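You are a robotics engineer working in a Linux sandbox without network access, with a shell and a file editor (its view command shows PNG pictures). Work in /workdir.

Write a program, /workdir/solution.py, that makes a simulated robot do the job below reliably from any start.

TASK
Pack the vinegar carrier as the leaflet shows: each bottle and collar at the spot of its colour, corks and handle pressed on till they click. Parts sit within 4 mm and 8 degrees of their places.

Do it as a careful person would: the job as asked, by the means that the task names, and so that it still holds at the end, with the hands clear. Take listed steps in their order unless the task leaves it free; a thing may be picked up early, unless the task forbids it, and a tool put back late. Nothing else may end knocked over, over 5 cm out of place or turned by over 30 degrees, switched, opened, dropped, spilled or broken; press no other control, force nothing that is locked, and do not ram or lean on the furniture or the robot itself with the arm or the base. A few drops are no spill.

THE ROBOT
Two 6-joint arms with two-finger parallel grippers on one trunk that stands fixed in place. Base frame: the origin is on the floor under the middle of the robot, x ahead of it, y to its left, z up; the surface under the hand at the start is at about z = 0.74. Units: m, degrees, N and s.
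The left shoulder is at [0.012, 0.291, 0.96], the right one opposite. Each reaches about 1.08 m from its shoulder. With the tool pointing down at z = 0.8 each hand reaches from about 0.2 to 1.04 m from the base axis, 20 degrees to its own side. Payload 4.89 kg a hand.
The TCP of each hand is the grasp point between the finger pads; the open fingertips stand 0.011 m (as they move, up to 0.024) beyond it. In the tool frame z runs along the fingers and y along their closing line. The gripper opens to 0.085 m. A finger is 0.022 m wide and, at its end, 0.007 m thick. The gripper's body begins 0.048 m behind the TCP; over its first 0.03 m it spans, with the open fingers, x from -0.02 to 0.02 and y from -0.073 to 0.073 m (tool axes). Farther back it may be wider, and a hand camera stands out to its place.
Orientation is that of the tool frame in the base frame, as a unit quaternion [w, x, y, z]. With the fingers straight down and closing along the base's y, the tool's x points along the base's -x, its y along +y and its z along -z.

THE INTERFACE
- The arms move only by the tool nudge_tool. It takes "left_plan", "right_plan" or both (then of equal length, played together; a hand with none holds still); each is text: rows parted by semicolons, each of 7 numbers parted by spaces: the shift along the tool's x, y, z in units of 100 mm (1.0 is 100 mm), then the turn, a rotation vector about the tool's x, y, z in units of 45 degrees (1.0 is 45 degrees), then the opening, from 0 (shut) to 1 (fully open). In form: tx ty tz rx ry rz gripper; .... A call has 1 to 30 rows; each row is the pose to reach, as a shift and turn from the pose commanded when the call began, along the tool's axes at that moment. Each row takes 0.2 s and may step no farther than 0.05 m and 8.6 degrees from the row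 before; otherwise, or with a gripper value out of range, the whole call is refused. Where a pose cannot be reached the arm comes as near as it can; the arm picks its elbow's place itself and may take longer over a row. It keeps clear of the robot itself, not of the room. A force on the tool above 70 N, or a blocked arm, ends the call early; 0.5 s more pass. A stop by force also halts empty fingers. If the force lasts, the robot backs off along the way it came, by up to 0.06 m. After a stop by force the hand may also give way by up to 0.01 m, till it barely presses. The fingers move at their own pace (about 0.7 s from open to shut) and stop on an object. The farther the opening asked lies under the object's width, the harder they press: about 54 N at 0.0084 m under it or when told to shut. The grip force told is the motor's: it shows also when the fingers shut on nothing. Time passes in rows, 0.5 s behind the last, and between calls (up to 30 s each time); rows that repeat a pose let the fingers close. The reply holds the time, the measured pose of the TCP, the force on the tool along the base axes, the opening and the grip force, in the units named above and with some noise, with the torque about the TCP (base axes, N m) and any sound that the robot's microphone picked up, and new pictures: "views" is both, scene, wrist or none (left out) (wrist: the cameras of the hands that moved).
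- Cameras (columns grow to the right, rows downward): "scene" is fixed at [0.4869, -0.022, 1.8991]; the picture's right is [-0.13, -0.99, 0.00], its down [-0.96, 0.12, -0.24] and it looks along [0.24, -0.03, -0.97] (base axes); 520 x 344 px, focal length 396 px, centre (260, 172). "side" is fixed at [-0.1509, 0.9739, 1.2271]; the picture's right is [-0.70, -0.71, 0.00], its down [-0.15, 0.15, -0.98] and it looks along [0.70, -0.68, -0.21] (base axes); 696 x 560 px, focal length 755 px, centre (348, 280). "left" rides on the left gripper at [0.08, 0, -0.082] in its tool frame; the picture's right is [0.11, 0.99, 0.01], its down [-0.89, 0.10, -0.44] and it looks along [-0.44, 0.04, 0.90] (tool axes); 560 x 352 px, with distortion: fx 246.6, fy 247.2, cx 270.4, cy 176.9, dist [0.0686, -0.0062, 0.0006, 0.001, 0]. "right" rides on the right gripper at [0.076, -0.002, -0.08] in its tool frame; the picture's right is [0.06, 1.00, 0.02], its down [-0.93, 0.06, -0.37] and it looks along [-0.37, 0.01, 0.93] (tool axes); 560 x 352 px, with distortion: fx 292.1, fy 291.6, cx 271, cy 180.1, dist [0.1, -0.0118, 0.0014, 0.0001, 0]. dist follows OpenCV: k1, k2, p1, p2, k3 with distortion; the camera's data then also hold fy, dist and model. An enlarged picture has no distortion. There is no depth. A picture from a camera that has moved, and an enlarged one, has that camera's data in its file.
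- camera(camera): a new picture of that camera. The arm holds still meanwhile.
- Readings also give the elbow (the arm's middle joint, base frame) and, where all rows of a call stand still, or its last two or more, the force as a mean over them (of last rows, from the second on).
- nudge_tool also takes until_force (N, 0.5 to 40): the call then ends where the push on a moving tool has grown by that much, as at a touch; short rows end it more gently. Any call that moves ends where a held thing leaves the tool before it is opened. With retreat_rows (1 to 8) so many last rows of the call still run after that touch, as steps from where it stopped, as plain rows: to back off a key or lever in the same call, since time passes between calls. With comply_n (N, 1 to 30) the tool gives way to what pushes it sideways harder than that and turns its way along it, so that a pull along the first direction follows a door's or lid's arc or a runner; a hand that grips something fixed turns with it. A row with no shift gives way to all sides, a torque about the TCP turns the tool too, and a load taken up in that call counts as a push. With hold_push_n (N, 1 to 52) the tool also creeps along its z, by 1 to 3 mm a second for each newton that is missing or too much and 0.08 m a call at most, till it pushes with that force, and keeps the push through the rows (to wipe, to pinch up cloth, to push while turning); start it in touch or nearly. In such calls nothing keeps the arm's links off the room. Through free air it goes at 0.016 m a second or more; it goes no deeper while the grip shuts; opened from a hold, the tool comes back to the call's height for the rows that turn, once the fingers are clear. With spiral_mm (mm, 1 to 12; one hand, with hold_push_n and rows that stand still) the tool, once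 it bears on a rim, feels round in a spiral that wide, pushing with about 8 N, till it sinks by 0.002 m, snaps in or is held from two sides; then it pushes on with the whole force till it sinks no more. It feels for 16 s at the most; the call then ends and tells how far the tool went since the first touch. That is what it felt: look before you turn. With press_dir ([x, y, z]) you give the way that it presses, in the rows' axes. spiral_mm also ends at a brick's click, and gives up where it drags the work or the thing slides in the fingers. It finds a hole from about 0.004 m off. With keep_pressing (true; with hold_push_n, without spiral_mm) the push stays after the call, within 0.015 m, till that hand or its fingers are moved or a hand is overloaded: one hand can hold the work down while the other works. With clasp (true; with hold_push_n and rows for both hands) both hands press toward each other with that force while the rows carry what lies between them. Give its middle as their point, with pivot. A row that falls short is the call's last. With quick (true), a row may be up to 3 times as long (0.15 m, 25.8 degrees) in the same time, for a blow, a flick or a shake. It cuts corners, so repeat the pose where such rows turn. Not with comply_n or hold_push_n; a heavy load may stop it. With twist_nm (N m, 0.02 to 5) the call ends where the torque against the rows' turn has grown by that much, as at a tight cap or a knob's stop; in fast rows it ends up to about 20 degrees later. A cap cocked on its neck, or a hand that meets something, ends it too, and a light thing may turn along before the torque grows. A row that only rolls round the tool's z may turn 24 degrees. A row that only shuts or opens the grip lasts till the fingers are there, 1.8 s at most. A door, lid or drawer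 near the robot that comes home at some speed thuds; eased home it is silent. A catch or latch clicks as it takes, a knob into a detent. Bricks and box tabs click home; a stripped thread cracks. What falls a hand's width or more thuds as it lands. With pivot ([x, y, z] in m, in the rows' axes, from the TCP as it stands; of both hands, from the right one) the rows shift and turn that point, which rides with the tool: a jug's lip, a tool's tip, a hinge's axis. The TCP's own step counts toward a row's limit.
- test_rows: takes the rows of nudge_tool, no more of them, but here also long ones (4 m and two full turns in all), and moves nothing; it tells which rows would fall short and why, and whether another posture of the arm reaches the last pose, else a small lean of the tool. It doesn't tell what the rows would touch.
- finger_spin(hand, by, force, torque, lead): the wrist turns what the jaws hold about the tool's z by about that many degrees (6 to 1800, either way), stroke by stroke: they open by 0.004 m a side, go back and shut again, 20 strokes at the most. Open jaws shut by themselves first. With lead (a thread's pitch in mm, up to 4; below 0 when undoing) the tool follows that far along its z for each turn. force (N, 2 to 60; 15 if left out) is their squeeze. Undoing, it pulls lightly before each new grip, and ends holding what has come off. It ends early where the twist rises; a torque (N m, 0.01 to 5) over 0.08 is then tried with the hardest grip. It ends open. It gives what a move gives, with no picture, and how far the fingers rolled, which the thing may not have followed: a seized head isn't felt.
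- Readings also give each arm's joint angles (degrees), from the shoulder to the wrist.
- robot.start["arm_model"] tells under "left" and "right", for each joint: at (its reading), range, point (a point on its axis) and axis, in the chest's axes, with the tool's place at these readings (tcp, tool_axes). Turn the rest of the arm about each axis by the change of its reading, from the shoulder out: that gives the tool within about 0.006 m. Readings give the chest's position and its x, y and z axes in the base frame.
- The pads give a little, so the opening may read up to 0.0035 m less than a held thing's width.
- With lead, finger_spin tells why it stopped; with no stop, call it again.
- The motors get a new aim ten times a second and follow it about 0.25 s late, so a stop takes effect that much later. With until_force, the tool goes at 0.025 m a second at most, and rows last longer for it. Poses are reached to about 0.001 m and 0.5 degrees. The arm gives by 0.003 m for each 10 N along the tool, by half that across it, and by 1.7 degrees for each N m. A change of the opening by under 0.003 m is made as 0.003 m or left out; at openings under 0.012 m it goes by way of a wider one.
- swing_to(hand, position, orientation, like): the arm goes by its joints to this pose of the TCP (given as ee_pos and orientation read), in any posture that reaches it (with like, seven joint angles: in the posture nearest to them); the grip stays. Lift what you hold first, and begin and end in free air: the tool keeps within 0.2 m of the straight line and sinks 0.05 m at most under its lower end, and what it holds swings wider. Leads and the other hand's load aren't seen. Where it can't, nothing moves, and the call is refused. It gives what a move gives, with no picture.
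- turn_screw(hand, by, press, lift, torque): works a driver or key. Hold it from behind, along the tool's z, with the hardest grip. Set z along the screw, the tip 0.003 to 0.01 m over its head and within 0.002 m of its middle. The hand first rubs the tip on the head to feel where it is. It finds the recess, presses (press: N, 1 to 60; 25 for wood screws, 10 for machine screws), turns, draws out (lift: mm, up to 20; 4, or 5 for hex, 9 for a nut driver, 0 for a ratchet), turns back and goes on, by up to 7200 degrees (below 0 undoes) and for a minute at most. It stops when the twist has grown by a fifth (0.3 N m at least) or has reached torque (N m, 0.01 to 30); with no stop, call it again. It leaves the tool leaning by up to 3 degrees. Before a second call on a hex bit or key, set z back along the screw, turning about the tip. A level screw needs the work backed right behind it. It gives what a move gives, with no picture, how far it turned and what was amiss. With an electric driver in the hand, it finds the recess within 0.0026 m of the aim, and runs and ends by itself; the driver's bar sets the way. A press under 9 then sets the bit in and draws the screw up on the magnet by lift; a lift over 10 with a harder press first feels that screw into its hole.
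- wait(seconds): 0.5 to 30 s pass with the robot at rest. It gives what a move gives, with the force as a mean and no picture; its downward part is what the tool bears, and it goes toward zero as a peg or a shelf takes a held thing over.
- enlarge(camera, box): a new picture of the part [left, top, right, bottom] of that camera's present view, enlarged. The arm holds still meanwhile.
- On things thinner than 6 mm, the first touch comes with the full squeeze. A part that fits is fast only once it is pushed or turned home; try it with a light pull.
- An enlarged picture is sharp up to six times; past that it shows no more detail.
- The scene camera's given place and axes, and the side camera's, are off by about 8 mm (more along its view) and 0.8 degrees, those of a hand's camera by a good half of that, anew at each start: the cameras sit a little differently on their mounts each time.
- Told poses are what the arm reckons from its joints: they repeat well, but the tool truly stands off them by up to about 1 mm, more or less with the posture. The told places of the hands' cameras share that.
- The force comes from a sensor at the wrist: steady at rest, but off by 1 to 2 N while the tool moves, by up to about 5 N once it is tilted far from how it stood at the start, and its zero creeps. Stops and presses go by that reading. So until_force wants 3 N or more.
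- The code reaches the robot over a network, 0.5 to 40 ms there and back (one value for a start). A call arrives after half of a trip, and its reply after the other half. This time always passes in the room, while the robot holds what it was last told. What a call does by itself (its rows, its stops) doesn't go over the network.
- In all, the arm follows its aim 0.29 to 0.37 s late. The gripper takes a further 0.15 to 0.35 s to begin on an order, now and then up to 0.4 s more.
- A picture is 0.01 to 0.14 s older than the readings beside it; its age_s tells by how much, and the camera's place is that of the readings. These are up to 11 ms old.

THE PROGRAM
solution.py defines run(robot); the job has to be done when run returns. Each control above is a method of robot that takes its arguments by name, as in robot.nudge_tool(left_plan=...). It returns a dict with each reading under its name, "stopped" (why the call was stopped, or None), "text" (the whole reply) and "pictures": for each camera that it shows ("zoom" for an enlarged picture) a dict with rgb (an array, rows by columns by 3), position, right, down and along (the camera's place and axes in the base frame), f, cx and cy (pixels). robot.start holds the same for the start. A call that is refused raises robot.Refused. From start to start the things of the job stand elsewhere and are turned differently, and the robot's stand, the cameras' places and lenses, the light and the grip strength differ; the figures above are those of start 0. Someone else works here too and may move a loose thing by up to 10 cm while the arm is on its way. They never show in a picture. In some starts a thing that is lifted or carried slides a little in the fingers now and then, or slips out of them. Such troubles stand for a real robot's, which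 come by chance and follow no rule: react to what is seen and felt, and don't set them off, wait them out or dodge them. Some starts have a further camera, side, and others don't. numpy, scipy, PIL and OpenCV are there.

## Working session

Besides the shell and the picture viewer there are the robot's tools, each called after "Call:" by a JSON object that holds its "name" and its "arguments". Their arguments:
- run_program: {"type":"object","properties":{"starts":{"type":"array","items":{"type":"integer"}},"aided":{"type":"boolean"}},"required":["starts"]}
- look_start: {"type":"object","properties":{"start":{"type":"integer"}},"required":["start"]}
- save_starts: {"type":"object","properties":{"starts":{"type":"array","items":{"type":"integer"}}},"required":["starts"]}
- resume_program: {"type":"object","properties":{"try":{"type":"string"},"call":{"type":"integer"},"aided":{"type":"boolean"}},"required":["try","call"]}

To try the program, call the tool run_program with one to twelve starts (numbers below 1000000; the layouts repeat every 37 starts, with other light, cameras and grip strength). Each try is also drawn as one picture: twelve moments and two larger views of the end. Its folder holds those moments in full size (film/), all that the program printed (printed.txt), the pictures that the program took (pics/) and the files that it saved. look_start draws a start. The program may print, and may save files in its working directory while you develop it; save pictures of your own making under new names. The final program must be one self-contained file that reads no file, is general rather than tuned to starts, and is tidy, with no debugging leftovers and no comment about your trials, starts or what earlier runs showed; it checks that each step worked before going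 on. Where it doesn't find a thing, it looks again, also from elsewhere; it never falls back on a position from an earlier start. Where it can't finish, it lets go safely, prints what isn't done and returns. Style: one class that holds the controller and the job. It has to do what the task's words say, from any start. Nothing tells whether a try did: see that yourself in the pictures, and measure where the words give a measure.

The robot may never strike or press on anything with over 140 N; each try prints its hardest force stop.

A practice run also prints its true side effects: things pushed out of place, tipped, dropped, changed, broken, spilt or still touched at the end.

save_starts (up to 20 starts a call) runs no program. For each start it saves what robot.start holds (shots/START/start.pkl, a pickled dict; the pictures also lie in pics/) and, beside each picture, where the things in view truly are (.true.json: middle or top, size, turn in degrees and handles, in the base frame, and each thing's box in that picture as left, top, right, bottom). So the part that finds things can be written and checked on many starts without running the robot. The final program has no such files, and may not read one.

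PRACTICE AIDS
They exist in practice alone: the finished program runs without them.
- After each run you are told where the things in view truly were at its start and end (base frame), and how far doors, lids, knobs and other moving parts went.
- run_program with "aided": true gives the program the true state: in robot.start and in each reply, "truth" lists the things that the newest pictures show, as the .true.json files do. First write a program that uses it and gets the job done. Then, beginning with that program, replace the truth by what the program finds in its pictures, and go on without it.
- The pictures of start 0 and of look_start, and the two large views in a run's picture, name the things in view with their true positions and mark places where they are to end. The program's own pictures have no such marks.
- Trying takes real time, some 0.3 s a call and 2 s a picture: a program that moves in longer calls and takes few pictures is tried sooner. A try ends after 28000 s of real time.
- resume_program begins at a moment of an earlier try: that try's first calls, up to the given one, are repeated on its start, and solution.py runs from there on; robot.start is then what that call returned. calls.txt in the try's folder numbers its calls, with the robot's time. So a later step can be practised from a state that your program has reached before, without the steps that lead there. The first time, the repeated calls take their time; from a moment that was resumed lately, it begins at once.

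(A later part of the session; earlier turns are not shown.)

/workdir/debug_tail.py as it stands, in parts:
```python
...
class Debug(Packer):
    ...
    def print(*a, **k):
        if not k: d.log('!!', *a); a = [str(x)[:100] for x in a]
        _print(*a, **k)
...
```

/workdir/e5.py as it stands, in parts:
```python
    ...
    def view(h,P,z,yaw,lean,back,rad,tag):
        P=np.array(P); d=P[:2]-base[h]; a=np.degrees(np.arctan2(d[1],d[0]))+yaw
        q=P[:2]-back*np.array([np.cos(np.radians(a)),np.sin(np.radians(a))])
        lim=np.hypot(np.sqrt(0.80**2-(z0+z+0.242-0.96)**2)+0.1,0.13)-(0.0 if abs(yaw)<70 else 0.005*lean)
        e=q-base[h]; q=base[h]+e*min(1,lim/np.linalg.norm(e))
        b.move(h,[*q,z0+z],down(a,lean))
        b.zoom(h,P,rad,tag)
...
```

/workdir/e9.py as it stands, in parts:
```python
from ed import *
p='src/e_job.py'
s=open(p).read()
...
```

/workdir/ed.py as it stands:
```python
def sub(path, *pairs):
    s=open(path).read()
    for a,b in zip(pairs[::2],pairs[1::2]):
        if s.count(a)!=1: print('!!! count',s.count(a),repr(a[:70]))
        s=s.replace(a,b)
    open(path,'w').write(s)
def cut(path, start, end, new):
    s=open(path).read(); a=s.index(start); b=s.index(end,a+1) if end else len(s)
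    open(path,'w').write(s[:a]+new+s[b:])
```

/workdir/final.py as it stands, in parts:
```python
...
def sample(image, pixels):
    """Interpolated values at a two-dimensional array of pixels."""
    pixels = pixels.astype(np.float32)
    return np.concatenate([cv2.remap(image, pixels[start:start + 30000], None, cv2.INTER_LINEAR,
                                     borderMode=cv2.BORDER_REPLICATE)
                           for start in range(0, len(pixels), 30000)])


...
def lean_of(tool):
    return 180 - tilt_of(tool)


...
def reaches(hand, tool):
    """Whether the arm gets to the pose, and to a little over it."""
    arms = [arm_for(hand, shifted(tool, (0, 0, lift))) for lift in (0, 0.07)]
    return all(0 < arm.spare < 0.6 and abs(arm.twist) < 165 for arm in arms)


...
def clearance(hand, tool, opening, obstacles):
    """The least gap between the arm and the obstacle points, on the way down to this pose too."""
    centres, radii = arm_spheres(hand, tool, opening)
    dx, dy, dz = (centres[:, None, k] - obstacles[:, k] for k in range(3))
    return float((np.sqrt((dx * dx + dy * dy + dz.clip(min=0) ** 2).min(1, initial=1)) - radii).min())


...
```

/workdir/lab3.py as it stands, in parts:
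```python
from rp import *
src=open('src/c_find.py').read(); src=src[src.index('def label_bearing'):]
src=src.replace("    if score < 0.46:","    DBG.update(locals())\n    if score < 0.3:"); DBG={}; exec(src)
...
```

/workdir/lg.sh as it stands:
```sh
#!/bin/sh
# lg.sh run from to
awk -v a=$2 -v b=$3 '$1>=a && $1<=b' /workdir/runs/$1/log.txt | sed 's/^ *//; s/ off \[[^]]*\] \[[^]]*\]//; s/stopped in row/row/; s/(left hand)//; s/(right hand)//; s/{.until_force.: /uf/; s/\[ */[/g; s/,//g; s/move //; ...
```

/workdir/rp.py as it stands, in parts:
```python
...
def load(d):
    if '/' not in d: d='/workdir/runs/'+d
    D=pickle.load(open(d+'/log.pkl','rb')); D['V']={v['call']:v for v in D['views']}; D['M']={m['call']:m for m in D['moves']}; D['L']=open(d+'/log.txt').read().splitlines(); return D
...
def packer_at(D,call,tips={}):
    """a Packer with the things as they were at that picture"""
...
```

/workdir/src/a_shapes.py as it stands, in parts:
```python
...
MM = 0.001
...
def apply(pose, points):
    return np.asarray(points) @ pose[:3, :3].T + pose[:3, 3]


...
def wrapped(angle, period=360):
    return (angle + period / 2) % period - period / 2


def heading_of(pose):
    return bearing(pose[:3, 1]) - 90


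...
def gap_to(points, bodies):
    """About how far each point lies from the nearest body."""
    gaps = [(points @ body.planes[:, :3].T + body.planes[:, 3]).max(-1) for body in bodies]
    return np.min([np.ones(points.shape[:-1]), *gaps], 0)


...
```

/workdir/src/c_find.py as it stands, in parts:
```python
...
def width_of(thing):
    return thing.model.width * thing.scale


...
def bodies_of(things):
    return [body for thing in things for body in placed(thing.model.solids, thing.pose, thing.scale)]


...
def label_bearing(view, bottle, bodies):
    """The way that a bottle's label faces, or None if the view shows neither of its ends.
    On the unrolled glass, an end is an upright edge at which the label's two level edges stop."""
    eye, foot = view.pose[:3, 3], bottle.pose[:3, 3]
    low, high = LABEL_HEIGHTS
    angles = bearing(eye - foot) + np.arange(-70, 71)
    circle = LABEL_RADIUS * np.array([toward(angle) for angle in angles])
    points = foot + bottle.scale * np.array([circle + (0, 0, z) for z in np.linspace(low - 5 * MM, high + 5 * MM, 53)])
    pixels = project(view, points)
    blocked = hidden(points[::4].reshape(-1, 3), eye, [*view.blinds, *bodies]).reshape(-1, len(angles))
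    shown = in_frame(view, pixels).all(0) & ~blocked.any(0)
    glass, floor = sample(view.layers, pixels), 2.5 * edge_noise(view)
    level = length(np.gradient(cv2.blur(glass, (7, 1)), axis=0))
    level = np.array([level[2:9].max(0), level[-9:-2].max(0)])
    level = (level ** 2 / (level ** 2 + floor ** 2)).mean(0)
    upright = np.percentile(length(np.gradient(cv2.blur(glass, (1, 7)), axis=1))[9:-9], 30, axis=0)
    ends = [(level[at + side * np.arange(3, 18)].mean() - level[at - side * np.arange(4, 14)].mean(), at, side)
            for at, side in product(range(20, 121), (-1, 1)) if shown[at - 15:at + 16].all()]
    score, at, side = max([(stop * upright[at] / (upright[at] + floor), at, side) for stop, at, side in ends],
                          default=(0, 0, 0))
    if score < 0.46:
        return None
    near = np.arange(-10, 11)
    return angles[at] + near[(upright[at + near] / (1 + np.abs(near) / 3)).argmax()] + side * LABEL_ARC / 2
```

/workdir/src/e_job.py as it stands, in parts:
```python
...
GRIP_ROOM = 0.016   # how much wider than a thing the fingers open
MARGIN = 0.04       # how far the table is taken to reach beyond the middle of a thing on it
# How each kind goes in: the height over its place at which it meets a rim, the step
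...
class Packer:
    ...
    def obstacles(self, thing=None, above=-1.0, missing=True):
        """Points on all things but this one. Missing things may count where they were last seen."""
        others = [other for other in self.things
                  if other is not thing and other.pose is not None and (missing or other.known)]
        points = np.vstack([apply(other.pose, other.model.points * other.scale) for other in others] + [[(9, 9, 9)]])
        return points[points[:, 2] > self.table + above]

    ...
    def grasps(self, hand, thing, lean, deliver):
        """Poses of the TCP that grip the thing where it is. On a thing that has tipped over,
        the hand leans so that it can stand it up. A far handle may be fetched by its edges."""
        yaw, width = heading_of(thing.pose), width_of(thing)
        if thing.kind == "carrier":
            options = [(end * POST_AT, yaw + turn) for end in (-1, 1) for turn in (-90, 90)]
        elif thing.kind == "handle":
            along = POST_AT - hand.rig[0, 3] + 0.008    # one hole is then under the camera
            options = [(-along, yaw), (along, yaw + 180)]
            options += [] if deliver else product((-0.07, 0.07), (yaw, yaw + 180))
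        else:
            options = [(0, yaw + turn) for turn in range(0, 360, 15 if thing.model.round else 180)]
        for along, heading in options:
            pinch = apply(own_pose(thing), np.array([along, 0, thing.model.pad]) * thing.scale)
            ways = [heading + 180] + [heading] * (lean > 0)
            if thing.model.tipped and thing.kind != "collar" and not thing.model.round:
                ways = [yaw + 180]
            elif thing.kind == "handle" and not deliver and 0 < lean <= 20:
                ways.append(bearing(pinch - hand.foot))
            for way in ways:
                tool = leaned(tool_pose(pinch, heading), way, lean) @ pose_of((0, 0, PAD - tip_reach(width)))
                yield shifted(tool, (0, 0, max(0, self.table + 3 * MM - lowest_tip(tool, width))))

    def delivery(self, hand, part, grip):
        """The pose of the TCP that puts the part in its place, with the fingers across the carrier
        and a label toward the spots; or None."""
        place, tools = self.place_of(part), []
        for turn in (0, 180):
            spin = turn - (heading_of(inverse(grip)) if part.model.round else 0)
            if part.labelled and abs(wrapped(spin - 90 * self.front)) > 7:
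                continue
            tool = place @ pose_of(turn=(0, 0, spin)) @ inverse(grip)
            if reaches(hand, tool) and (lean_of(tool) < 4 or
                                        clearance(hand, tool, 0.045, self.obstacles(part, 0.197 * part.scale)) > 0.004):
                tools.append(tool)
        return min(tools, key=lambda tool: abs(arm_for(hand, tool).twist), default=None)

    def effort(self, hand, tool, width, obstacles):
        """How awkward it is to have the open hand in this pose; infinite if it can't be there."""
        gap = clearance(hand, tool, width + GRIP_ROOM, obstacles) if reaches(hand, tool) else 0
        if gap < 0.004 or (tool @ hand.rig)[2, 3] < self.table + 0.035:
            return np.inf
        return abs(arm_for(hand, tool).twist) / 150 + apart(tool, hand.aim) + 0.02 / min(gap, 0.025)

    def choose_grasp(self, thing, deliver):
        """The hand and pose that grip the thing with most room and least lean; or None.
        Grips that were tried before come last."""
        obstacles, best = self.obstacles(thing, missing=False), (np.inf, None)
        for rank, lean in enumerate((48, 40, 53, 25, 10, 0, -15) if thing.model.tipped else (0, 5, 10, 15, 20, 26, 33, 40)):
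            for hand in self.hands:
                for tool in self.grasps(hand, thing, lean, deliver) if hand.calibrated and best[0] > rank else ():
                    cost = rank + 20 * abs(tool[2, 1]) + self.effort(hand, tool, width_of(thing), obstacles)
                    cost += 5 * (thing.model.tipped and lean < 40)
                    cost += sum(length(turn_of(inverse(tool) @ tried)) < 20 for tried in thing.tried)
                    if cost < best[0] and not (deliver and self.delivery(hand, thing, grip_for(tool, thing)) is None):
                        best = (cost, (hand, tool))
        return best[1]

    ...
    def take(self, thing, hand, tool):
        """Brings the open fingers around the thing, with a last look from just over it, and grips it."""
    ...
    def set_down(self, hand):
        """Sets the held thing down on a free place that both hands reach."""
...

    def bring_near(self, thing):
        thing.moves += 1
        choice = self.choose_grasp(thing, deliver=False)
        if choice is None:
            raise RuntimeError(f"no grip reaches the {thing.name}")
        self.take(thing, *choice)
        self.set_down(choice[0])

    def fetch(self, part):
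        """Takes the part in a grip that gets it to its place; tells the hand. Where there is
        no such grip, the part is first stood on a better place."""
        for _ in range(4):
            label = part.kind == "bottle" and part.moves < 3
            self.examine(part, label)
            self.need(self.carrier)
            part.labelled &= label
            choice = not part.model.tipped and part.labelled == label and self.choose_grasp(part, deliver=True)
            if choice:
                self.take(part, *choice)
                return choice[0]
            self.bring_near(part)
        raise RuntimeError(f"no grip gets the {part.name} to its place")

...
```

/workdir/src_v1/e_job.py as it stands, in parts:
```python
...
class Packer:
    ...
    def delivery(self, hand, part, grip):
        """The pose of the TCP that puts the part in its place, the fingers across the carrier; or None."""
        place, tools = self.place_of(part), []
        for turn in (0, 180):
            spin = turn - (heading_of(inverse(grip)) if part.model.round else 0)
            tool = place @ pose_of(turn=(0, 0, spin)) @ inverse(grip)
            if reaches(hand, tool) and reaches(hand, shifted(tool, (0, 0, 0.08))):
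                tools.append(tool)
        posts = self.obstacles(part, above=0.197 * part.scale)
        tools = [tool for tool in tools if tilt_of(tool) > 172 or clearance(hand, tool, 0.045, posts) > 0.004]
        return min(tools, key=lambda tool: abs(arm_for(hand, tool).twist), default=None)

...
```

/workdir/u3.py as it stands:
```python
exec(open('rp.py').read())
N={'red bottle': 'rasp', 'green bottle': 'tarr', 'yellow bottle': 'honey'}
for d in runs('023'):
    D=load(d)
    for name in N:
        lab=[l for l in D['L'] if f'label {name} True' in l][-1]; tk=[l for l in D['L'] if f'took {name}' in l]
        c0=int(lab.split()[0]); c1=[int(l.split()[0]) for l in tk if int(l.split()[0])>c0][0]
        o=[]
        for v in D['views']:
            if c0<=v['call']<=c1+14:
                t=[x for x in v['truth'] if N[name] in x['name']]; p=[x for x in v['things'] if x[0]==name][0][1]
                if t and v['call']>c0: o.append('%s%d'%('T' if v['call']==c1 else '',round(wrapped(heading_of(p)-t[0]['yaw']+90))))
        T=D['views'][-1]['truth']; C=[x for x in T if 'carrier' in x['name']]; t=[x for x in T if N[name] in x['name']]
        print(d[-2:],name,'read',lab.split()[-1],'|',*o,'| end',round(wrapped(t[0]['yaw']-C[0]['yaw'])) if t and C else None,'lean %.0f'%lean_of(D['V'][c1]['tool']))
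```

View /workdir/v/a.jpg

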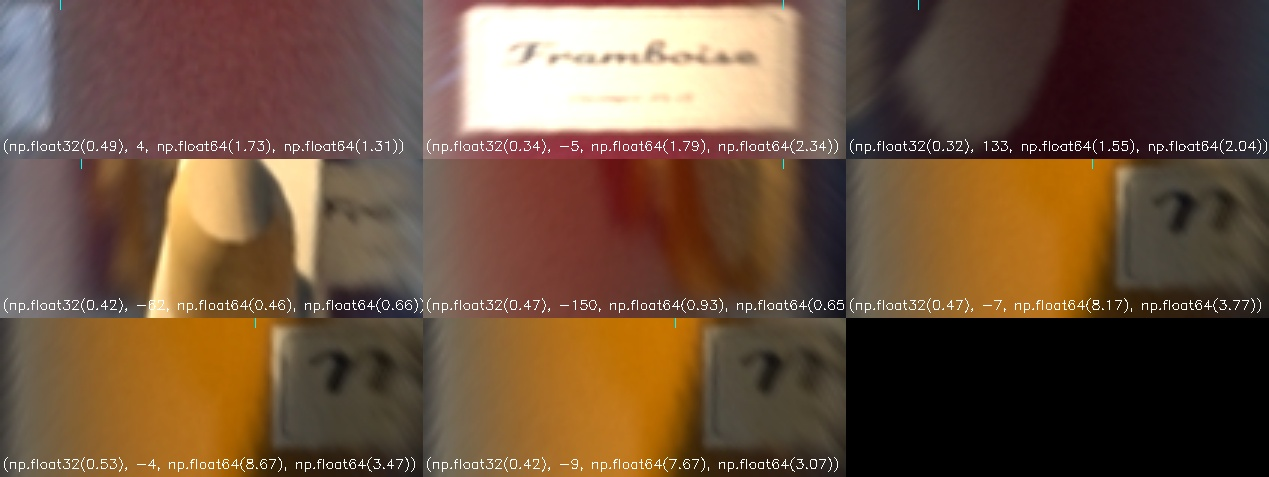

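```bash
cd /workdir && cat > e10.py <<'E'
from ed import *
p='src/e_job.py'
sub('src/c_find.py','''    if score < 0.46:
        return None
''','''    paleness = sample(view.rgb, pixels).min(2)[:, at + side * np.arange(3, 18)]
    if score < 0.54 or np.median(paleness[9:-9]) < np.median(paleness[[0, -1]]):
        return None
''')
sub(p,'''            options = [(-along, yaw), (along, yaw + 180)]
''','''            options = [(-along, yaw), (along, yaw + 180)] * (lean <= 20 or not deliver)
''','range(0, 360, 15 if thing.model.round else 180)','range(0, 360, 5 if thing.model.round else 180)',
'abs(wrapped(spin - 90 * self.front)) > 7','abs(wrapped(spin - 90 * self.front)) > 3',
'''            if reaches(hand, tool) and (lean_of(tool) < 4 or
                                        clearance(hand, tool, 0.045, self.obstacles(part, 0.197 * part.scale)) > 0.004):
''','''            posts = self.obstacles(part, above=0.197 * part.scale)
            if reaches(hand, tool) and (lean_of(tool) < 4 or clearance(hand, tool, 0.045, posts) > SAFE_GAP):
''',
'def effort(self, hand, tool, width, obstacles):','def effort(self, hand, tool, width, obstacles, least=SAFE_GAP):',
'if gap < 0.004 or (tool','if gap < least or (tool',
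'def choose_grasp(self, thing, deliver):','def choose_grasp(self, thing, deliver, least=SAFE_GAP):',
'''        for rank, lean in enumerate((48, 40, 53, 25, 10, 0, -15) if thing.model.tipped else (0, 5, 10, 15, 20, 26, 33, 40)):
''','''        leans = (48, 40, 53, 25, 10, 0, -15) if thing.model.tipped else (0, 5, 10, 15, 20, 26, 33, 40)
        for rank, lean in enumerate(leans):
''',
'self.effort(hand, tool, width_of(thing), obstacles)\n','self.effort(hand, tool, width_of(thing), obstacles, least)\n',
'''MARGIN = 0.04 ''','''SAFE_GAP = 0.004    # how far the hand keeps from other things
MARGIN = 0.04 ''',
'part.moves < 3\n','part.moves < 5\n')
cut(p,'    def bring_near','    def fetch','''    def bring_near(self, thing):
        """Stands the thing on a better place; if it is hemmed in, first a part that lies next to it."""
        thing.moves += 1
        beside = [part for part in self.parts if part is not thing and part.known and not part.seated
                  and gap_to(apply(thing.pose, (0, 0, 0.015)), bodies_of([part])) < 0.05]
        for chosen, least in [(other, SAFE_GAP) for other in (thing, *beside)] + [(thing, MM)]:
            choice = self.choose_grasp(chosen, False, least)
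            if choice:
                self.take(chosen, *choice)
                self.set_down(choice[0])
                return
        raise RuntimeError(f"no grip reaches the {thing.name}")

''')
E
python3 e10.py && ./build.sh && cat > u5.py <<'E'
exec(open('rp.py').read())
import time
D=load('023_start76'); P=packer_at(D,212)
for t in P.collars[1:]+P.corks:
  for dl in (True,False):
    t0=time.time(); ch=P.choose_grasp(t,dl); print(t.name,ch and (ch[0].name,lean_of(ch[1]),heading_of(ch[1]),clearance(*ch,width_of(t)+GRIP_ROOM,P.obstacles(t))),time.time()-t0)
E
python3 u5.py
```

```text
green collar ('right', 0.0, -5.000000000000014, 0.004437407377066442) 0.6950719356536865
green collar ('right', 0.0, -5.000000000000014, 0.004437407377066442) 0.6995184421539307
yellow collar ('right', 0.0, -15.0, 0.024952099601740847) 0.27280592918395996
yellow collar ('right', 0.0, -15.0, 0.024952099601740847) 0.26734447479248047
cork ('right', 0.0, 5.0, 0.026839056540157852) 0.10014152526855469
cork ('right', 0.0, 5.0, 0.026839056540157852) 0.09336996078491211
cork ('right', 0.0, -10.0, 0.0676824298319677) 0.06584000587463379
cork ('right', 0.0, -10.0, 0.0676824298319677) 0.06571722030639648
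cork ('right', 0.0, -5.000000000000014, 0.09134811472794008) 0.11045002937316895
cork ('right', 0.0, -5.000000000000014, 0.09134811472794008) 0.09813570976257324
```

Call:
{"name": "run_program", "arguments": {"starts": [76,86,87,88,89,90,91,92,111,112,121,122], "aided": true}}

```text
start 76: the program ran to its end; ended at 510 s after 385 calls; force stops 0; side effects: none; picture: runs/024_start76/film.png
truly, at the start (base frame, m): bottle carrier middle [0.689, 0.092, 0.856], turned -99.0 degrees; raspberry vinegar bottle middle [0.592, 0.341, 0.832], turned -102.0 degrees; red neck collar middle [0.625, -0.306, 0.755], turned 7.0 degrees; tarragon vinegar bottle middle [0.737, 0.269, 0.832], turned 120.0 degrees; green neck collar middle [0.62, -0.241, 0.755], turned -23.0 degrees; honey vinegar bottle middle [0.521, 0.17, 0.832], turned -89.0 degrees; yellow neck collar middle [0.704, -0.108, 0.755], turned -82.0 degrees; cork stopper middle [0.459, -0.32, 0.761], turned -7.0 degrees; cork stopper middle [0.612, -0.38, 0.761], turned -146.0 degrees; cork stopper middle [0.67, -0.229, 0.761], turned 143.0 degrees; oak handle middle [0.767, -0.213, 0.755], turned -87.0 degrees
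truly, at the end (base frame, m): bottle carrier middle [0.675, 0.077, 0.856], turned -99.0 degrees; raspberry vinegar bottle middle [0.684, 0.137, 0.839], turned -97.0 degrees; red neck collar middle [0.684, 0.137, 0.894], turned 131.0 degrees; tarragon vinegar bottle middle [0.675, 0.078, 0.839], turned -99.0 degrees; green neck collar middle [0.675, 0.078, 0.894], turned 62.0 degrees; honey vinegar bottle middle [0.666, 0.017, 0.839], turned -100.0 degrees; yellow neck collar middle [0.666, 0.017, 0.894], turned -30.0 degrees; cork stopper middle [0.666, 0.017, 0.922], turned 78.0 degrees; cork stopper middle [0.675, 0.078, 0.922], turned -53.0 degrees; cork stopper middle [0.684, 0.137, 0.922], turned -147.0 degrees; oak handle middle [0.675, 0.077, 0.956], turned -99.0 degrees
The carrier is packed.
off 0.9/2 1.3/0 0.9/-1 0.8 1.3 0.8 0.4 1.0 0.4 0.1
calls 385 clock 510.3 cpu 30 carrier

start 86: the program ran to its end; ended at 536 s after 412 calls; force stops 0; side effects: none; picture: runs/024_start86/film.png
truly, at the start (base frame, m): bottle carrier middle [0.666, 0.028, 0.852], turned 20.0 degrees; raspberry vinegar bottle middle [0.762, 0.163, 0.826], turned 43.0 degrees; red neck collar middle [0.745, -0.291, 0.744], turned 62.0 degrees; tarragon vinegar bottle middle [0.538, 0.199, 0.826], turned 35.0 degrees; green neck collar middle [0.7, -0.148, 0.744], turned -138.0 degrees; honey vinegar bottle middle [0.759, 0.297, 0.826], turned 82.0 degrees; yellow neck collar middle [0.77, -0.18, 0.744], turned -36.0 degrees; cork stopper middle [0.857, -0.341, 0.75], turned 22.0 degrees; cork stopper middle [0.871, 0.007, 0.75], turned 76.0 degrees; cork stopper middle [0.673, -0.342, 0.75], turned -99.0 degrees; oak handle middle [0.816, -0.166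, 0.744], turned -76.0 degrees
truly, at the end (base frame, m): bottle carrier middle [0.667, 0.029, 0.852], turned 20.0 degrees; raspberry vinegar bottle middle [0.606, 0.006, 0.835], turned 17.0 degrees; red neck collar middle [0.606, 0.007, 0.894], turned 82.0 degrees; tarragon vinegar bottle middle [0.666, 0.028, 0.835], turned 18.0 degrees; green neck collar middle [0.667, 0.028, 0.894], turned -118.0 degrees; honey vinegar bottle middle [0.729, 0.052, 0.835], turned 21.0 degrees; yellow neck collar middle [0.729, 0.052, 0.894], turned -28.0 degrees; cork stopper middle [0.666, 0.028, 0.924], turned 48.0 degrees; cork stopper middle [0.729, 0.052, 0.924], turned 112.0 degrees; cork stopper middle [0.606, 0.006, 0.924], turned -74.0 degrees; oak handle middle [0.667, 0.029, 0.96], turned 20.0 degrees
Setback: stopped in row 5 (left hand): the held thing left the tool; the commanded pose is now the m
Setback: the cork has moved
The carrier is packed.
off 0.5/-3 1.5/-2 0.9/1 0.9 1.1 0.9 0.9 1.7 1.2 0.5
calls 412 clock 536.0 cpu 32

start 87: the program ran to its end; ended at 464 s after 359 calls; force stops 0; side effects: none; picture: runs/024_start87/film.png
truly, at the start (base frame, m): bottle carrier middle [0.736, 0.011, 0.846], turned -102.0 degrees; raspberry vinegar bottle middle [0.653, 0.11, 0.821], turned 19.0 degrees; red neck collar middle [0.599, -0.378, 0.74], turned 151.0 degrees; tarragon vinegar bottle middle [0.863, 0.322, 0.821], turned -57.0 degrees; green neck collar middle [0.734, -0.157, 0.74], turned 132.0 degrees; honey vinegar bottle middle [0.892, 0.106, 0.821], turned -7.0 degrees; yellow neck collar middle [0.744, -0.222, 0.74], turned -27.0 degrees; cork stopper middle [0.826, 0.196, 0.746], turned 68.0 degrees; cork stopper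 middle [0.87, -0.026, 0.746], turned -58.0 degrees; cork stopper middle [0.604, -0.068, 0.746], turned -119.0 degrees; oak handle middle [0.863, -0.187, 0.74], turned -88.0 degrees
truly, at the end (base frame, m): bottle carrier middle [0.736, 0.011, 0.846], turned -101.0 degrees; raspberry vinegar bottle middle [0.75, 0.075, 0.829], turned -101.0 degrees; red neck collar middle [0.75, 0.075, 0.887], turned -119.0 degrees; tarragon vinegar bottle middle [0.737, 0.012, 0.829], turned -102.0 degrees; green neck collar middle [0.737, 0.012, 0.887], turned 164.0 degrees; honey vinegar bottle middle [0.724, -0.052, 0.829], turned -102.0 degrees; yellow neck collar middle [0.724, -0.052, 0.887], turned 44.0 degrees; cork stopper middle [0.737, 0.012, 0.916], turned -28.0 degrees; cork stopper middle [0.724, -0.052, 0.916], turned -22.0 degrees; cork stopper middle [0.75, 0.075, 0.916], turned -60.0 degrees; oak handle middle [0.736, 0.011, 0.952], turned -101.0 degrees
The carrier is packed.
off 1.8/0 1.4/-1 0.9/-1 1.9 1.4 1.0 1.9 1.5 1.0 0.9
calls 359 clock 463.9 cpu 22

start 88: the program ran to its end; ended at 503 s after 377 calls; force stops 0; side effects: none; picture: runs/024_start88/film.png
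truly, at the start (base frame, m): bottle carrier middle [0.803, 0.068, 0.84], turned -95.0 degrees; raspberry vinegar bottle middle [0.846, 0.333, 0.816], turned -57.0 degrees; red neck collar middle [0.788, -0.075, 0.741], turned -98.0 degrees; tarragon vinegar bottle middle [0.844, 0.466, 0.816], turned -108.0 degrees; green neck collar middle [0.805, -0.298, 0.741], turned -58.0 degrees; honey vinegar bottle middle [0.693, 0.385, 0.816], turned -136.0 degrees; yellow neck collar middle [0.815, -0.25, 0.741], turned 51.0 degrees; cork stopper middle [0.7, -0.049, 0.746], turned 159.0 degrees; cork stopper middle [0.739, -0.244, 0.746], turned 109.0 degrees; cork stopper middle [0.922, -0.335, 0.746], turned -47.0 degrees; oak handle middle [0.921, -0.063, 0.741], turned -97.0 degrees
truly, at the end (base frame, m): bottle carrier middle [0.624, 0.113, 0.84], turned -95.0 degrees; raspberry vinegar bottle middle [0.631, 0.174, 0.824], turned -96.0 degrees; red neck collar middle [0.631, 0.174, 0.878], turned -28.0 degrees; tarragon vinegar bottle middle [0.624, 0.113, 0.824], turned -95.0 degrees; green neck collar middle [0.624, 0.113, 0.878], turned -46.0 degrees; honey vinegar bottle middle [0.619, 0.053, 0.824], turned -94.0 degrees; yellow neck collar middle [0.619, 0.053, 0.878], turned 130.0 degrees; cork stopper middle [0.631, 0.174, 0.905], turned 133.0 degrees; cork stopper middle [0.619, 0.053, 0.905], turned -86.0 degrees; cork stopper middle [0.624, 0.113, 0.905], turned 42.0 degrees; oak handle middle [0.624, 0.113, 0.939], turned -95.0 degrees
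The carrier is packed.
off 2.3/-1 0.1/0 0.5/1 2.3 0.1 0.5 2.3 0.1 0.5 0.7
calls 377 clock 502.9 cpu 22 carrier

start 89: the program ran to its end; ended at 517 s after 394 calls; force stops 0; side effects: none; picture: runs/024_start89/film.png
truly, at the start (base frame, m): bottle carrier middle [0.83, 0.16, 0.841], turned -160.0 degrees; raspberry vinegar bottle middle [0.649, 0.415, 0.819], turned -27.0 degrees; red neck collar middle [0.9, -0.236, 0.746], turned 82.0 degrees; tarragon vinegar bottle middle [0.855, 0.271, 0.819], turned -11.0 degrees; green neck collar middle [0.826, -0.101, 0.746], turned 127.0 degrees; honey vinegar bottle middle [0.638, 0.242, 0.819], turned 152.0 degrees; yellow neck collar middle [0.849, -0.192, 0.746], turned -19.0 degrees; cork stopper middle [0.541, -0.064, 0.752], turned -136.0 degrees; cork stopper middle [0.784, 0.037, 0.752], turned -122.0 degrees; cork stopper middle [0.551, 0.035, 0.752], turned -3.0 degrees; oak handle middle [0.936, -0.091, 0.746], turned 83.0 degrees
truly, at the end (base frame, m): bottle carrier middle [0.62, 0.13, 0.841], turned -172.0 degrees; raspberry vinegar bottle middle [0.678, 0.138, 0.826], turned -172.0 degrees; red neck collar middle [0.678, 0.138, 0.878], turned 70.0 degrees; tarragon vinegar bottle middle [0.621, 0.13, 0.826], turned -176.0 degrees; green neck collar middle [0.621, 0.13, 0.878], turned 121.0 degrees; honey vinegar bottle middle [0.562, 0.123, 0.826], turned -179.0 degrees; yellow neck collar middle [0.562, 0.123, 0.878], turned -17.0 degrees; cork stopper middle [0.562, 0.123, 0.904], turned -153.0 degrees; cork stopper middle [0.621, 0.13, 0.904], turned -93.0 degrees; cork stopper middle [0.678, 0.138, 0.904], turned 52.0 degrees; oak handle middle [0.62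, 0.13, 0.937], turned 8.0 degrees
The carrier is packed.
off 1.0/0 1.1/-4 1.5/-7 1.0 1.1 1.5 1.0 1.1 1.5 1.3
calls 394 clock 517.0 cpu 23 carrier

start 90: the program ran to its end; ended at 510 s after 372 calls; force stops 0; side effects: none; picture: runs/024_start90/film.png
truly, at the start (base frame, m): bottle carrier middle [0.619, 0.056, 0.842], turned -81.0 degrees; raspberry vinegar bottle middle [0.739, 0.29, 0.818], turned -40.0 degrees; red neck collar middle [0.674, -0.229, 0.744], turned -79.0 degrees; tarragon vinegar bottle middle [0.637, 0.487, 0.818], turned 94.0 degrees; green neck collar middle [0.696, -0.17, 0.744], turned 117.0 degrees; honey vinegar bottle middle [0.563, 0.341, 0.818], turned -33.0 degrees; yellow neck collar middle [0.742, 0.038, 0.744], turned 14.0 degrees; cork stopper middle [0.512, 0.03, 0.75], turned 161.0 degrees; cork stopper middle [0.784, 0.076, 0.75], turned 9.0 degrees; cork stopper middle [0.855, -0.135, 0.75], turned 164.0 degrees; oak handle middle [0.77, -0.131, 0.744], turned -102.0 degrees
truly, at the end (base frame, m): bottle carrier middle [0.62, 0.056, 0.842], turned -81.0 degrees; raspberry vinegar bottle middle [0.61, 0.115, 0.826], turned -81.0 degrees; red neck collar middle [0.61, 0.115, 0.879], turned 94.0 degrees; tarragon vinegar bottle middle [0.62, 0.057, 0.826], turned -83.0 degrees; green neck collar middle [0.62, 0.057, 0.879], turned -154.0 degrees; honey vinegar bottle middle [0.628, -0.002, 0.826], turned -82.0 degrees; yellow neck collar middle [0.628, -0.002, 0.879], turned -86.0 degrees; cork stopper middle [0.628, -0.002, 0.906], turned 108.0 degrees; cork stopper middle [0.62, 0.057, 0.906], turned -58.0 degrees; cork stopper middle [0.61, 0.115, 0.906], turned -108.0 degrees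; oak handle middle [0.62, 0.056, 0.939], turned -81.0 degrees
Setback: the yellow collar has moved
The carrier is packed.
off 1.4/0 1.0/-2 1.0/-1 1.5 1.1 1.1 1.4 1.0 0.9 0.0
calls 372 clock 510.1 cpu 24

start 91: the program ran to its end; ended at 512 s after 382 calls; force stops 0; side effects: none; picture: runs/024_start91/film.png
truly, at the start (base frame, m): bottle carrier middle [0.62, 0.042, 0.851], turned 14.0 degrees; raspberry vinegar bottle middle [0.766, 0.263, 0.826], turned 179.0 degrees; red neck collar middle [0.67, -0.313, 0.748], turned 57.0 degrees; tarragon vinegar bottle middle [0.718, 0.425, 0.826], turned -30.0 degrees; green neck collar middle [0.819, -0.148, 0.748], turned -103.0 degrees; honey vinegar bottle middle [0.638, 0.232, 0.826], turned 75.0 degrees; yellow neck collar middle [0.779, -0.205, 0.748], turned -44.0 degrees; cork stopper middle [0.781, 0.026, 0.754], turned 154.0 degrees; cork stopper middle [0.744, -0.374, 0.754], turned 41.0 degrees; cork stopper middle [0.521, -0.137, 0.754], turned 29.0 degrees; oak handle middle [0.893, -0.06, 0.748], turned 79.0 degrees
truly, at the end (base frame, m): bottle carrier middle [0.621, 0.042, 0.851], turned 14.0 degrees; raspberry vinegar bottle middle [0.561, 0.026, 0.834], turned 14.0 degrees; red neck collar middle [0.561, 0.026, 0.89], turned 72.0 degrees; tarragon vinegar bottle middle [0.621, 0.042, 0.834], turned 14.0 degrees; green neck collar middle [0.621, 0.042, 0.89], turned -109.0 degrees; honey vinegar bottle middle [0.683, 0.058, 0.834], turned 14.0 degrees; yellow neck collar middle [0.682, 0.058, 0.89], turned -29.0 degrees; cork stopper middle [0.561, 0.026, 0.919], turned 144.0 degrees; cork stopper middle [0.621, 0.042, 0.919], turned 60.0 degrees; cork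 stopper middle [0.683, 0.058, 0.919], turned 29.0 degrees; oak handle middle [0.621, 0.042, 0.954], turned 14.0 degrees
Setback: the green collar has moved
The carrier is packed.
off 0.7/0 0.4/0 1.9/0 0.9 0.6 1.1 0.6 0.3 1.8 0.6
calls 382 clock 512.5 cpu 26

start 92: the program ran to its end; ended at 540 s after 409 calls; force stops 0; side effects: none; picture: runs/024_start92/film.png
truly, at the start (base frame, m): bottle carrier middle [0.801, 0.036, 0.85], turned 121.0 degrees; raspberry vinegar bottle middle [0.949, 0.281, 0.825], turned -144.0 degrees; red neck collar middle [0.857, -0.175, 0.745], turned -161.0 degrees; tarragon vinegar bottle middle [0.932, 0.193, 0.825], turned 79.0 degrees; green neck collar middle [0.831, -0.378, 0.745], turned -11.0 degrees; honey vinegar bottle middle [0.774, 0.219, 0.825], turned -57.0 degrees; yellow neck collar middle [0.67, -0.364, 0.745], turned -85.0 degrees; cork stopper middle [0.771, -0.117, 0.751], turned -90.0 degrees; cork stopper middle [0.986, -0.242, 0.751], turned 115.0 degrees; cork stopper middle [0.633, -0.152, 0.751], turned -134.0 degrees; oak handle middle [0.92, -0.246, 0.745], turned -96.0 degrees
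truly, at the end (base frame, m): bottle carrier middle [0.727, 0.067, 0.85], turned 133.0 degrees; raspberry vinegar bottle middle [0.771, 0.019, 0.833], turned 134.0 degrees; red neck collar middle [0.771, 0.019, 0.89], turned 152.0 degrees; tarragon vinegar bottle middle [0.727, 0.066, 0.833], turned 133.0 degrees; green neck collar middle [0.727, 0.066, 0.89], turned -59.0 degrees; honey vinegar bottle middle [0.684, 0.113, 0.833], turned 133.0 degrees; yellow neck collar middle [0.684, 0.113, 0.89], turned -119.0 degrees; cork stopper middle [0.727, 0.066, 0.92], turned 62.0 degrees; cork stopper middle [0.771, 0.019, 0.92], turned 163.0 degrees; oak handle middle [0.727, 0.067, 0.956], turned 133.0 degrees
The carrier is packed.
off 1.6/1 1.0/0 0.8/0 1.7 1.2 1.0 1.7 1.2 64.5 1.2
calls 409 clock 539.7 cpu 27 carrier bottle

start 111: the program ran to its end; ended at 603 s after 460 calls; force stops 0; side effects: none; picture: runs/024_start111/film.png
truly, at the start (base frame, m): bottle carrier middle [0.762, 0.083, 0.854], turned 50.0 degrees; raspberry vinegar bottle middle [1.022, 0.445, 0.829], turned -74.0 degrees; red neck collar middle [0.805, -0.19, 0.748], turned -112.0 degrees; tarragon vinegar bottle middle [0.851, 0.377, 0.829], turned 68.0 degrees; green neck collar middle [0.853, -0.05, 0.748], turned 139.0 degrees; honey vinegar bottle middle [1.052, 0.336, 0.829], turned -119.0 degrees; yellow neck collar middle [0.695, -0.288, 0.748], turned -61.0 degrees; cork stopper middle [0.739, -0.052, 0.754], turned 53.0 degrees; cork stopper middle [0.811, -0.369, 0.754], turned 8.0 degrees; cork stopper middle [0.647, -0.024, 0.754], turned 75.0 degrees; oak handle middle [0.911, -0.124, 0.748], turned 78.0 degrees
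truly, at the end (base frame, m): bottle carrier middle [0.627, 0.112, 0.854], turned 38.0 degrees; raspberry vinegar bottle middle [0.577, 0.073, 0.837], turned 38.0 degrees; red neck collar middle [0.577, 0.073, 0.895], turned -69.0 degrees; tarragon vinegar bottle middle [0.628, 0.112, 0.837], turned 38.0 degrees; green neck collar middle [0.628, 0.112, 0.895], turned 162.0 degrees; honey vinegar bottle middle [0.678, 0.152, 0.837], turned 38.0 degrees; yellow neck collar middle [0.677, 0.152, 0.895], turned -23.0 degrees; cork stopper middle [0.678, 0.152, 0.924], turned 137.0 degrees; cork stopper middle [0.577, 0.073, 0.924], turned 51.0 degrees; cork stopper middle [0.628, 0.112, 0.924], turned 88.0 degrees; oak handle middle [0.627, 0.112, 0.96], turned 38.0 degrees
The carrier is packed.
off 0.8/0 1.0/0 0.8/0 0.9 1.0 0.3 0.9 1.0 0.9 0.6
calls 460 clock 602.5 cpu 52 carrier bottle bottle bottle

start 112: the program ran to its end; ended at 577 s after 434 calls; force stops 0; side effects: none; picture: runs/024_start112/film.png
truly, at the start (base frame, m): bottle carrier middle [0.79, 0.048, 0.855], turned -78.0 degrees; raspberry vinegar bottle middle [0.931, 0.261, 0.831], turned 73.0 degrees; red neck collar middle [0.804, -0.129, 0.754], turned -116.0 degrees; tarragon vinegar bottle middle [0.755, 0.22, 0.831], turned -89.0 degrees; green neck collar middle [0.765, -0.436, 0.754], turned -1.0 degrees; honey vinegar bottle middle [0.888, 0.053, 0.831], turned 17.0 degrees; yellow neck collar middle [0.82, -0.192, 0.754], turned -146.0 degrees; cork stopper middle [0.985, -0.01, 0.76], turned 114.0 degrees; cork stopper middle [0.708, 0.137, 0.76], turned 177.0 degrees; cork stopper middle [0.717, -0.135, 0.76], turned -126.0 degrees; oak handle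 middle [0.917, -0.18, 0.754], turned -81.0 degrees
truly, at the end (base frame, m): bottle carrier middle [0.61, 0.033, 0.855], turned -78.0 degrees; raspberry vinegar bottle middle [0.598, 0.092, 0.838], turned -79.0 degrees; red neck collar middle [0.598, 0.092, 0.893], turned -30.0 degrees; tarragon vinegar bottle middle [0.609, 0.033, 0.838], turned -79.0 degrees; green neck collar middle [0.609, 0.033, 0.893], turned 98.0 degrees; honey vinegar bottle middle [0.624, -0.026, 0.838], turned -79.0 degrees; yellow neck collar middle [0.624, -0.026, 0.893], turned -52.0 degrees; cork stopper middle [0.598, 0.092, 0.921], turned -159.0 degrees; cork stopper middle [0.609, 0.033, 0.921], turned 129.0 degrees; cork stopper middle [0.624, -0.026, 0.921], turned 1.0 degrees; oak handle middle [0.61, 0.033, 0.955], turned 102.0 degrees
Setback: the green collar has moved
The carrier is packed.
off 1.0/-1 1.3/-1 1.8/-1 0.8 1.2 1.6 0.6 1.0 1.5 0.3
calls 434 clock 577.2 cpu 32 carrier bottle bottle

start 121: the program ran to its end; ended at 528 s after 409 calls; force stops 0; side effects: none; picture: runs/024_start121/film.png
truly, at the start (base frame, m): bottle carrier middle [0.84, 0.03, 0.838], turned -40.0 degrees; raspberry vinegar bottle middle [0.952, 0.281, 0.814], turned 157.0 degrees; red neck collar middle [0.903, -0.095, 0.739], turned -110.0 degrees; tarragon vinegar bottle middle [0.899, 0.393, 0.814], turned 84.0 degrees; green neck collar middle [0.865, -0.253, 0.739], turned 69.0 degrees; honey vinegar bottle middle [0.744, 0.255, 0.814], turned -7.0 degrees; yellow neck collar middle [0.742, -0.176, 0.739], turned -107.0 degrees; cork stopper middle [0.928, -0.178, 0.745], turned 78.0 degrees; cork stopper middle [0.856, -0.155, 0.745], turned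 -34.0 degrees; cork stopper middle [0.934, -0.253, 0.745], turned 180.0 degrees; oak handle middle [0.986, -0.134, 0.739], turned -95.0 degrees
truly, at the end (base frame, m): bottle carrier middle [0.721, 0.06, 0.838], turned -39.0 degrees; raspberry vinegar bottle middle [0.674, 0.099, 0.822], turned -40.0 degrees; red neck collar middle [0.674, 0.099, 0.876], turned -159.0 degrees; tarragon vinegar bottle middle [0.721, 0.059, 0.822], turned -41.0 degrees; green neck collar middle [0.721, 0.059, 0.876], turned 30.0 degrees; honey vinegar bottle middle [0.767, 0.023, 0.822], turned -39.0 degrees; yellow neck collar middle [0.767, 0.023, 0.876], turned -148.0 degrees; cork stopper middle [0.767, 0.023, 0.903], turned -84.0 degrees; cork stopper middle [0.721, 0.059, 0.903], turned 130.0 degrees; oak handle middle [0.721, 0.06, 0.937], turned -39.0 degrees
The carrier is packed.
off 1.5/-1 1.0/-2 0.8/0 1.5 1.0 0.8 1.5 1.0 0.8 0.8
calls 409 clock 528.0 cpu 24 carrier handle

start 122: the program ran to its end; ended at 528 s after 400 calls; force stops 0; side effects: none; picture: runs/024_start122/film.png
truly, at the start (base frame, m): bottle carrier middle [0.888, 0.035, 0.84], turned -23.0 degrees; raspberry vinegar bottle middle [0.891, 0.444, 0.817], turned -41.0 degrees; red neck collar middle [0.843, -0.169, 0.743], turned 130.0 degrees; tarragon vinegar bottle middle [0.858, 0.305, 0.817], turned 114.0 degrees; green neck collar middle [0.807, -0.301, 0.743], turned -159.0 degrees; honey vinegar bottle middle [0.715, 0.246, 0.817], turned 119.0 degrees; yellow neck collar middle [0.841, -0.088, 0.743], turned -54.0 degrees; cork stopper middle [0.971, -0.303, 0.749], turned -30.0 degrees; cork stopper middle [0.7, 0.064, 0.749], turned 63.0 degrees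; cork stopper middle [0.66, -0.128, 0.749], turned -126.0 degrees; oak handle middle [0.926, -0.179, 0.743], turned 82.0 degrees
truly, at the end (base frame, m): bottle carrier middle [0.634, -0.009, 0.84], turned -23.0 degrees; raspberry vinegar bottle middle [0.579, 0.015, 0.824], turned -26.0 degrees; red neck collar middle [0.579, 0.015, 0.877], turned 98.0 degrees; tarragon vinegar bottle middle [0.633, -0.009, 0.824], turned -24.0 degrees; green neck collar middle [0.634, -0.009, 0.877], turned 178.0 degrees; honey vinegar bottle middle [0.688, -0.031, 0.824], turned -23.0 degrees; yellow neck collar middle [0.688, -0.031, 0.877], turned -94.0 degrees; cork stopper middle [0.688, -0.031, 0.904], turned -52.0 degrees; cork stopper middle [0.633, -0.009, 0.904], turned 115.0 degrees; cork stopper middle [0.579, 0.015, 0.904], turned -177.0 degrees; oak handle middle [0.634, -0.009, 0.937], turned -23.0 degrees
The carrier is packed.
off 1.9/-3 1.1/-1 0.7/0 1.9 0.2 0.6 1.9 1.1 0.7 1.0
calls 400 clock 527.8 cpu 23 carrier
```

```bash
cd /workdir && for s in 92 121; do grep -E "snap|click|measure.* cork .* 8[0-9][0-9]\.[0-9 ]\]|measure.* cork .* 9[0-9][0-9]\.[0-9 ]\]" runs/024_start$s/log.txt | sed -e 's/off \[[^]]*\] \[[^]]*\]//' | cut -c1-150; echo; done; sed -i "s/runs('023')/runs('024')[4:5]/" u3.py; python3 u3.py;  ./lg.sh 024_start89 70 135 | grep -v " [lr] [0-9]* \[" | cut -c1-140
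```

```text
312 417.1   move r 5 [771.3  18.5 941.8]  F [-0.9, -0.7, 6.5] op 29.9/0.0 g 20.9 {'until_force': 10} snap  
316 421.2 measure right cork True sup 0.95/0.94 sh 0.96 [771.3  18.4 904.6] d [ 0.2 -0.3] err [ 0.3 -0.6 -1. ] tilt 0
341 449.5 measure right cork True sup 0.97/0.95 sh 0.92 [728.4  64.9 904.6] d [ 1.2 -0.8] err [ 1.4 -1.1 -2. ] tilt 0
345 456.0   move r 8 [727.9  66.2 957. ]  F [-3.7, -2.2, 51.2] op 0.0/0.0 g 10.9 {'hold_push_n': 52} snap  
372 487.8 measure right cork True sup 0.99/0.97 sh 0.96 [684.6 112.5 904.6] d [ 0.7 -0.2] err [ 0.6 -1.5 -2. ] tilt 0
375 491.9   move r 5 [684.1 113.1 958.2]  F [0.4, 0.4, 0.1] op 0.0/0.0 g 17.3 {'until_force': 5} snap stopped in row 5 (right hand): touch 
405 533.8   move r 8 [727.3  66.2 987.2]  F [-4.4, -2.7, 51.7] op 0.0/0.0 g 11.5 {'hold_push_n': 52} snap  

292 381.5 measure right cork True sup 0.96/0.94 sh 1.00 [674.9  97.8 889.2] d [0.7 0.5] err [ 0.9 -1.2 -1.3] tilt 0
296 387.7   move r 8 [674.7  98.  939.9]  F [-4.5, -3.6, 52.5] op 0.0/0.0 g 72.5 {'hold_push_n': 52} snap  
323 417.3 measure right cork True sup 0.96/0.95 sh 1.00 [721.7  58.6 889.2] d [ 0.9 -0.3] err [ 0.7 -0.4 -1.3] tilt 0
327 423.4   move r 8 [721.5  59.2 939.9]  F [-5.0, -3.7, 51.5] op 0.0/0.0 g 71.8 {'hold_push_n': 52} snap  
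354 451.6 measure right cork True sup 0.97/0.96 sh 1.00 [767.7  22.1 889.2] d [0.6 0.1] err [ 0.7 -0.9 -1.3] tilt 0
358 458.1   move r 8 [768.   22.8 939.9]  F [-4.4, -3.8, 51.3] op 0.0/0.0 g 71.9 {'hold_push_n': 52} snap  
405 522.2   move r 8 [720.5  59.5 968.1]  F [-5.2, -4.6, 52.0] op 0.0/0.0 g 71.6 {'hold_push_n': 52} snap  

89 red bottle read 0 | 0 T0 0 0 -90 -90 | end 0 lean 0
89 green bottle read 1 | 1 T1 4 4 -86 -86 | end -4 lean 0
89 yellow bottle read 2 | 2 T2 2 2 -83 -83 | end -7 lean 1
74 calib right sup 0.88 scale 0.9286 [3.2 -0.4 -2.6] [-0.4 -0. -0. ] table 0.7389 [0. 0. 0.] [0.3 -15.9 -1.1] 1 ('yellow' 'green' 'red') err
74 == pack yellow bottle
78 M left yellow bottle True sup 0.91/0.89 sh 1.00 [637.7 243. 738.9] d [0.2 0.5] err [-0.3 1. -0.2] tilt 0
80 M left red bottle True sup 0.72/0.69 sh 1.00 [648.2 414.5 738.9] d [-5.2 2.3] err [-0.8 -0.5 -0.2] tilt 0
81 label yellow bottle True 2
84 M left yellow bottle True sup 0.91/0.88 sh 1.00 [637.8 242.9 738.9] d [0.1 -0.1] err [-0.2 0.9 -0.2] tilt 0
88 took yellow bottle sup 0.94/0.93 sh 0.95 [-0.8 -0.5 78. ] d [-0.6 -0.2 0.1] raw [0. 0. 0.] -0.0 err [0.4 0.3 -0.2] tilt 0
91 grip yellow bottle sup 0.88/0.86 sh 0.95 [-0.8 -0.5 78. ] d [0. 0. 0.] raw [-0.5 0.1 0.4] 0.2 err [-0.2 -0. 0.4] tilt 0
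92 M left carrier True sup 0.89/0.86 sh 0.62 [620.1 130.5 738.9] d [0.5 0.6] err [0.1 0.5 0.5] tilt 0 yaw -0.1
100 M left yellow bottle True sup 0.91/0.88 sh 0.76 [562.2 122.8 746.3] d [-0.6 0.6] err [-0.8 -0.2 0.2] tilt 0
101 M left carrier True sup 0.85/0.84 sh 0.94 [620. 130.5 738.9] d [0.1 0.4] err [-0. 0.5 0.5] tilt 0 yaw 0.0
101 == pack green bottle
103 M left green bottle True sup 0.83/0.80 sh 1.00 [854.4 272. 738.9] d [-0.7 2.1] err [-0.6 1. -0.2] tilt 0
105 M left cork True sup 0.85/0.84 sh 1.00 [784.1 37.3 738.9] d [2. -2.5] err [0.1 0.3 -0.1] tilt 0
106 label green bottle True 1
109 M left green bottle True sup 0.91/0.88 sh 1.00 [854.7 271.3 738.9] d [0.2 -0.8] err [-0.3 0.3 -0.2] tilt 0
113 took green bottle sup 0.94/0.91 sh 0.95 [0.2 -0.4 77.9] d [-0.3 -0.7 0.1] raw [0. 0. 0.] 0.0 err [0.2 -0.1 -0.2] tilt 0
117 grip green bottle sup 0.91/0.87 sh 0.95 [0.2 -0.4 77.9] d [0. 0. 0.] raw [0.3 0.3 0.9] -0.2 err [-0.3 0.5 1.3] tilt 0
118 M left carrier True sup 0.90/0.87 sh 0.69 [619.6 130.3 738.9] d [-0.3 0. ] err [-0.4 0.3 0.5] tilt 0 yaw 0.1
126 M left green bottle True sup 0.95/0.93 sh 0.98 [620.8 130.5 746.3] d [1.1 0.2] err [0.8 0.5 0.2] tilt 0
127 M left carrier True sup 0.86/0.62 sh 0.92 [619.9 130.6 738.9] d [0.1 0.3] err [-0.1 0.6 0.5] tilt 0 yaw 0.1
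127 == pack red bottle
130 M left red bottle True sup 0.87/0.86 sh 1.00 [648.2 414.9 738.9] d [-0. 0.4] err [-0.8 -0.1 -0.2] tilt 0
132 label red bottle True 0
135 M left red bottle True sup 0.92/0.89 sh 1.00 [648.7 414.7 738.9] d [0.5 -0.1] err [-0.3 -0.3 -0.2] tilt 0
```

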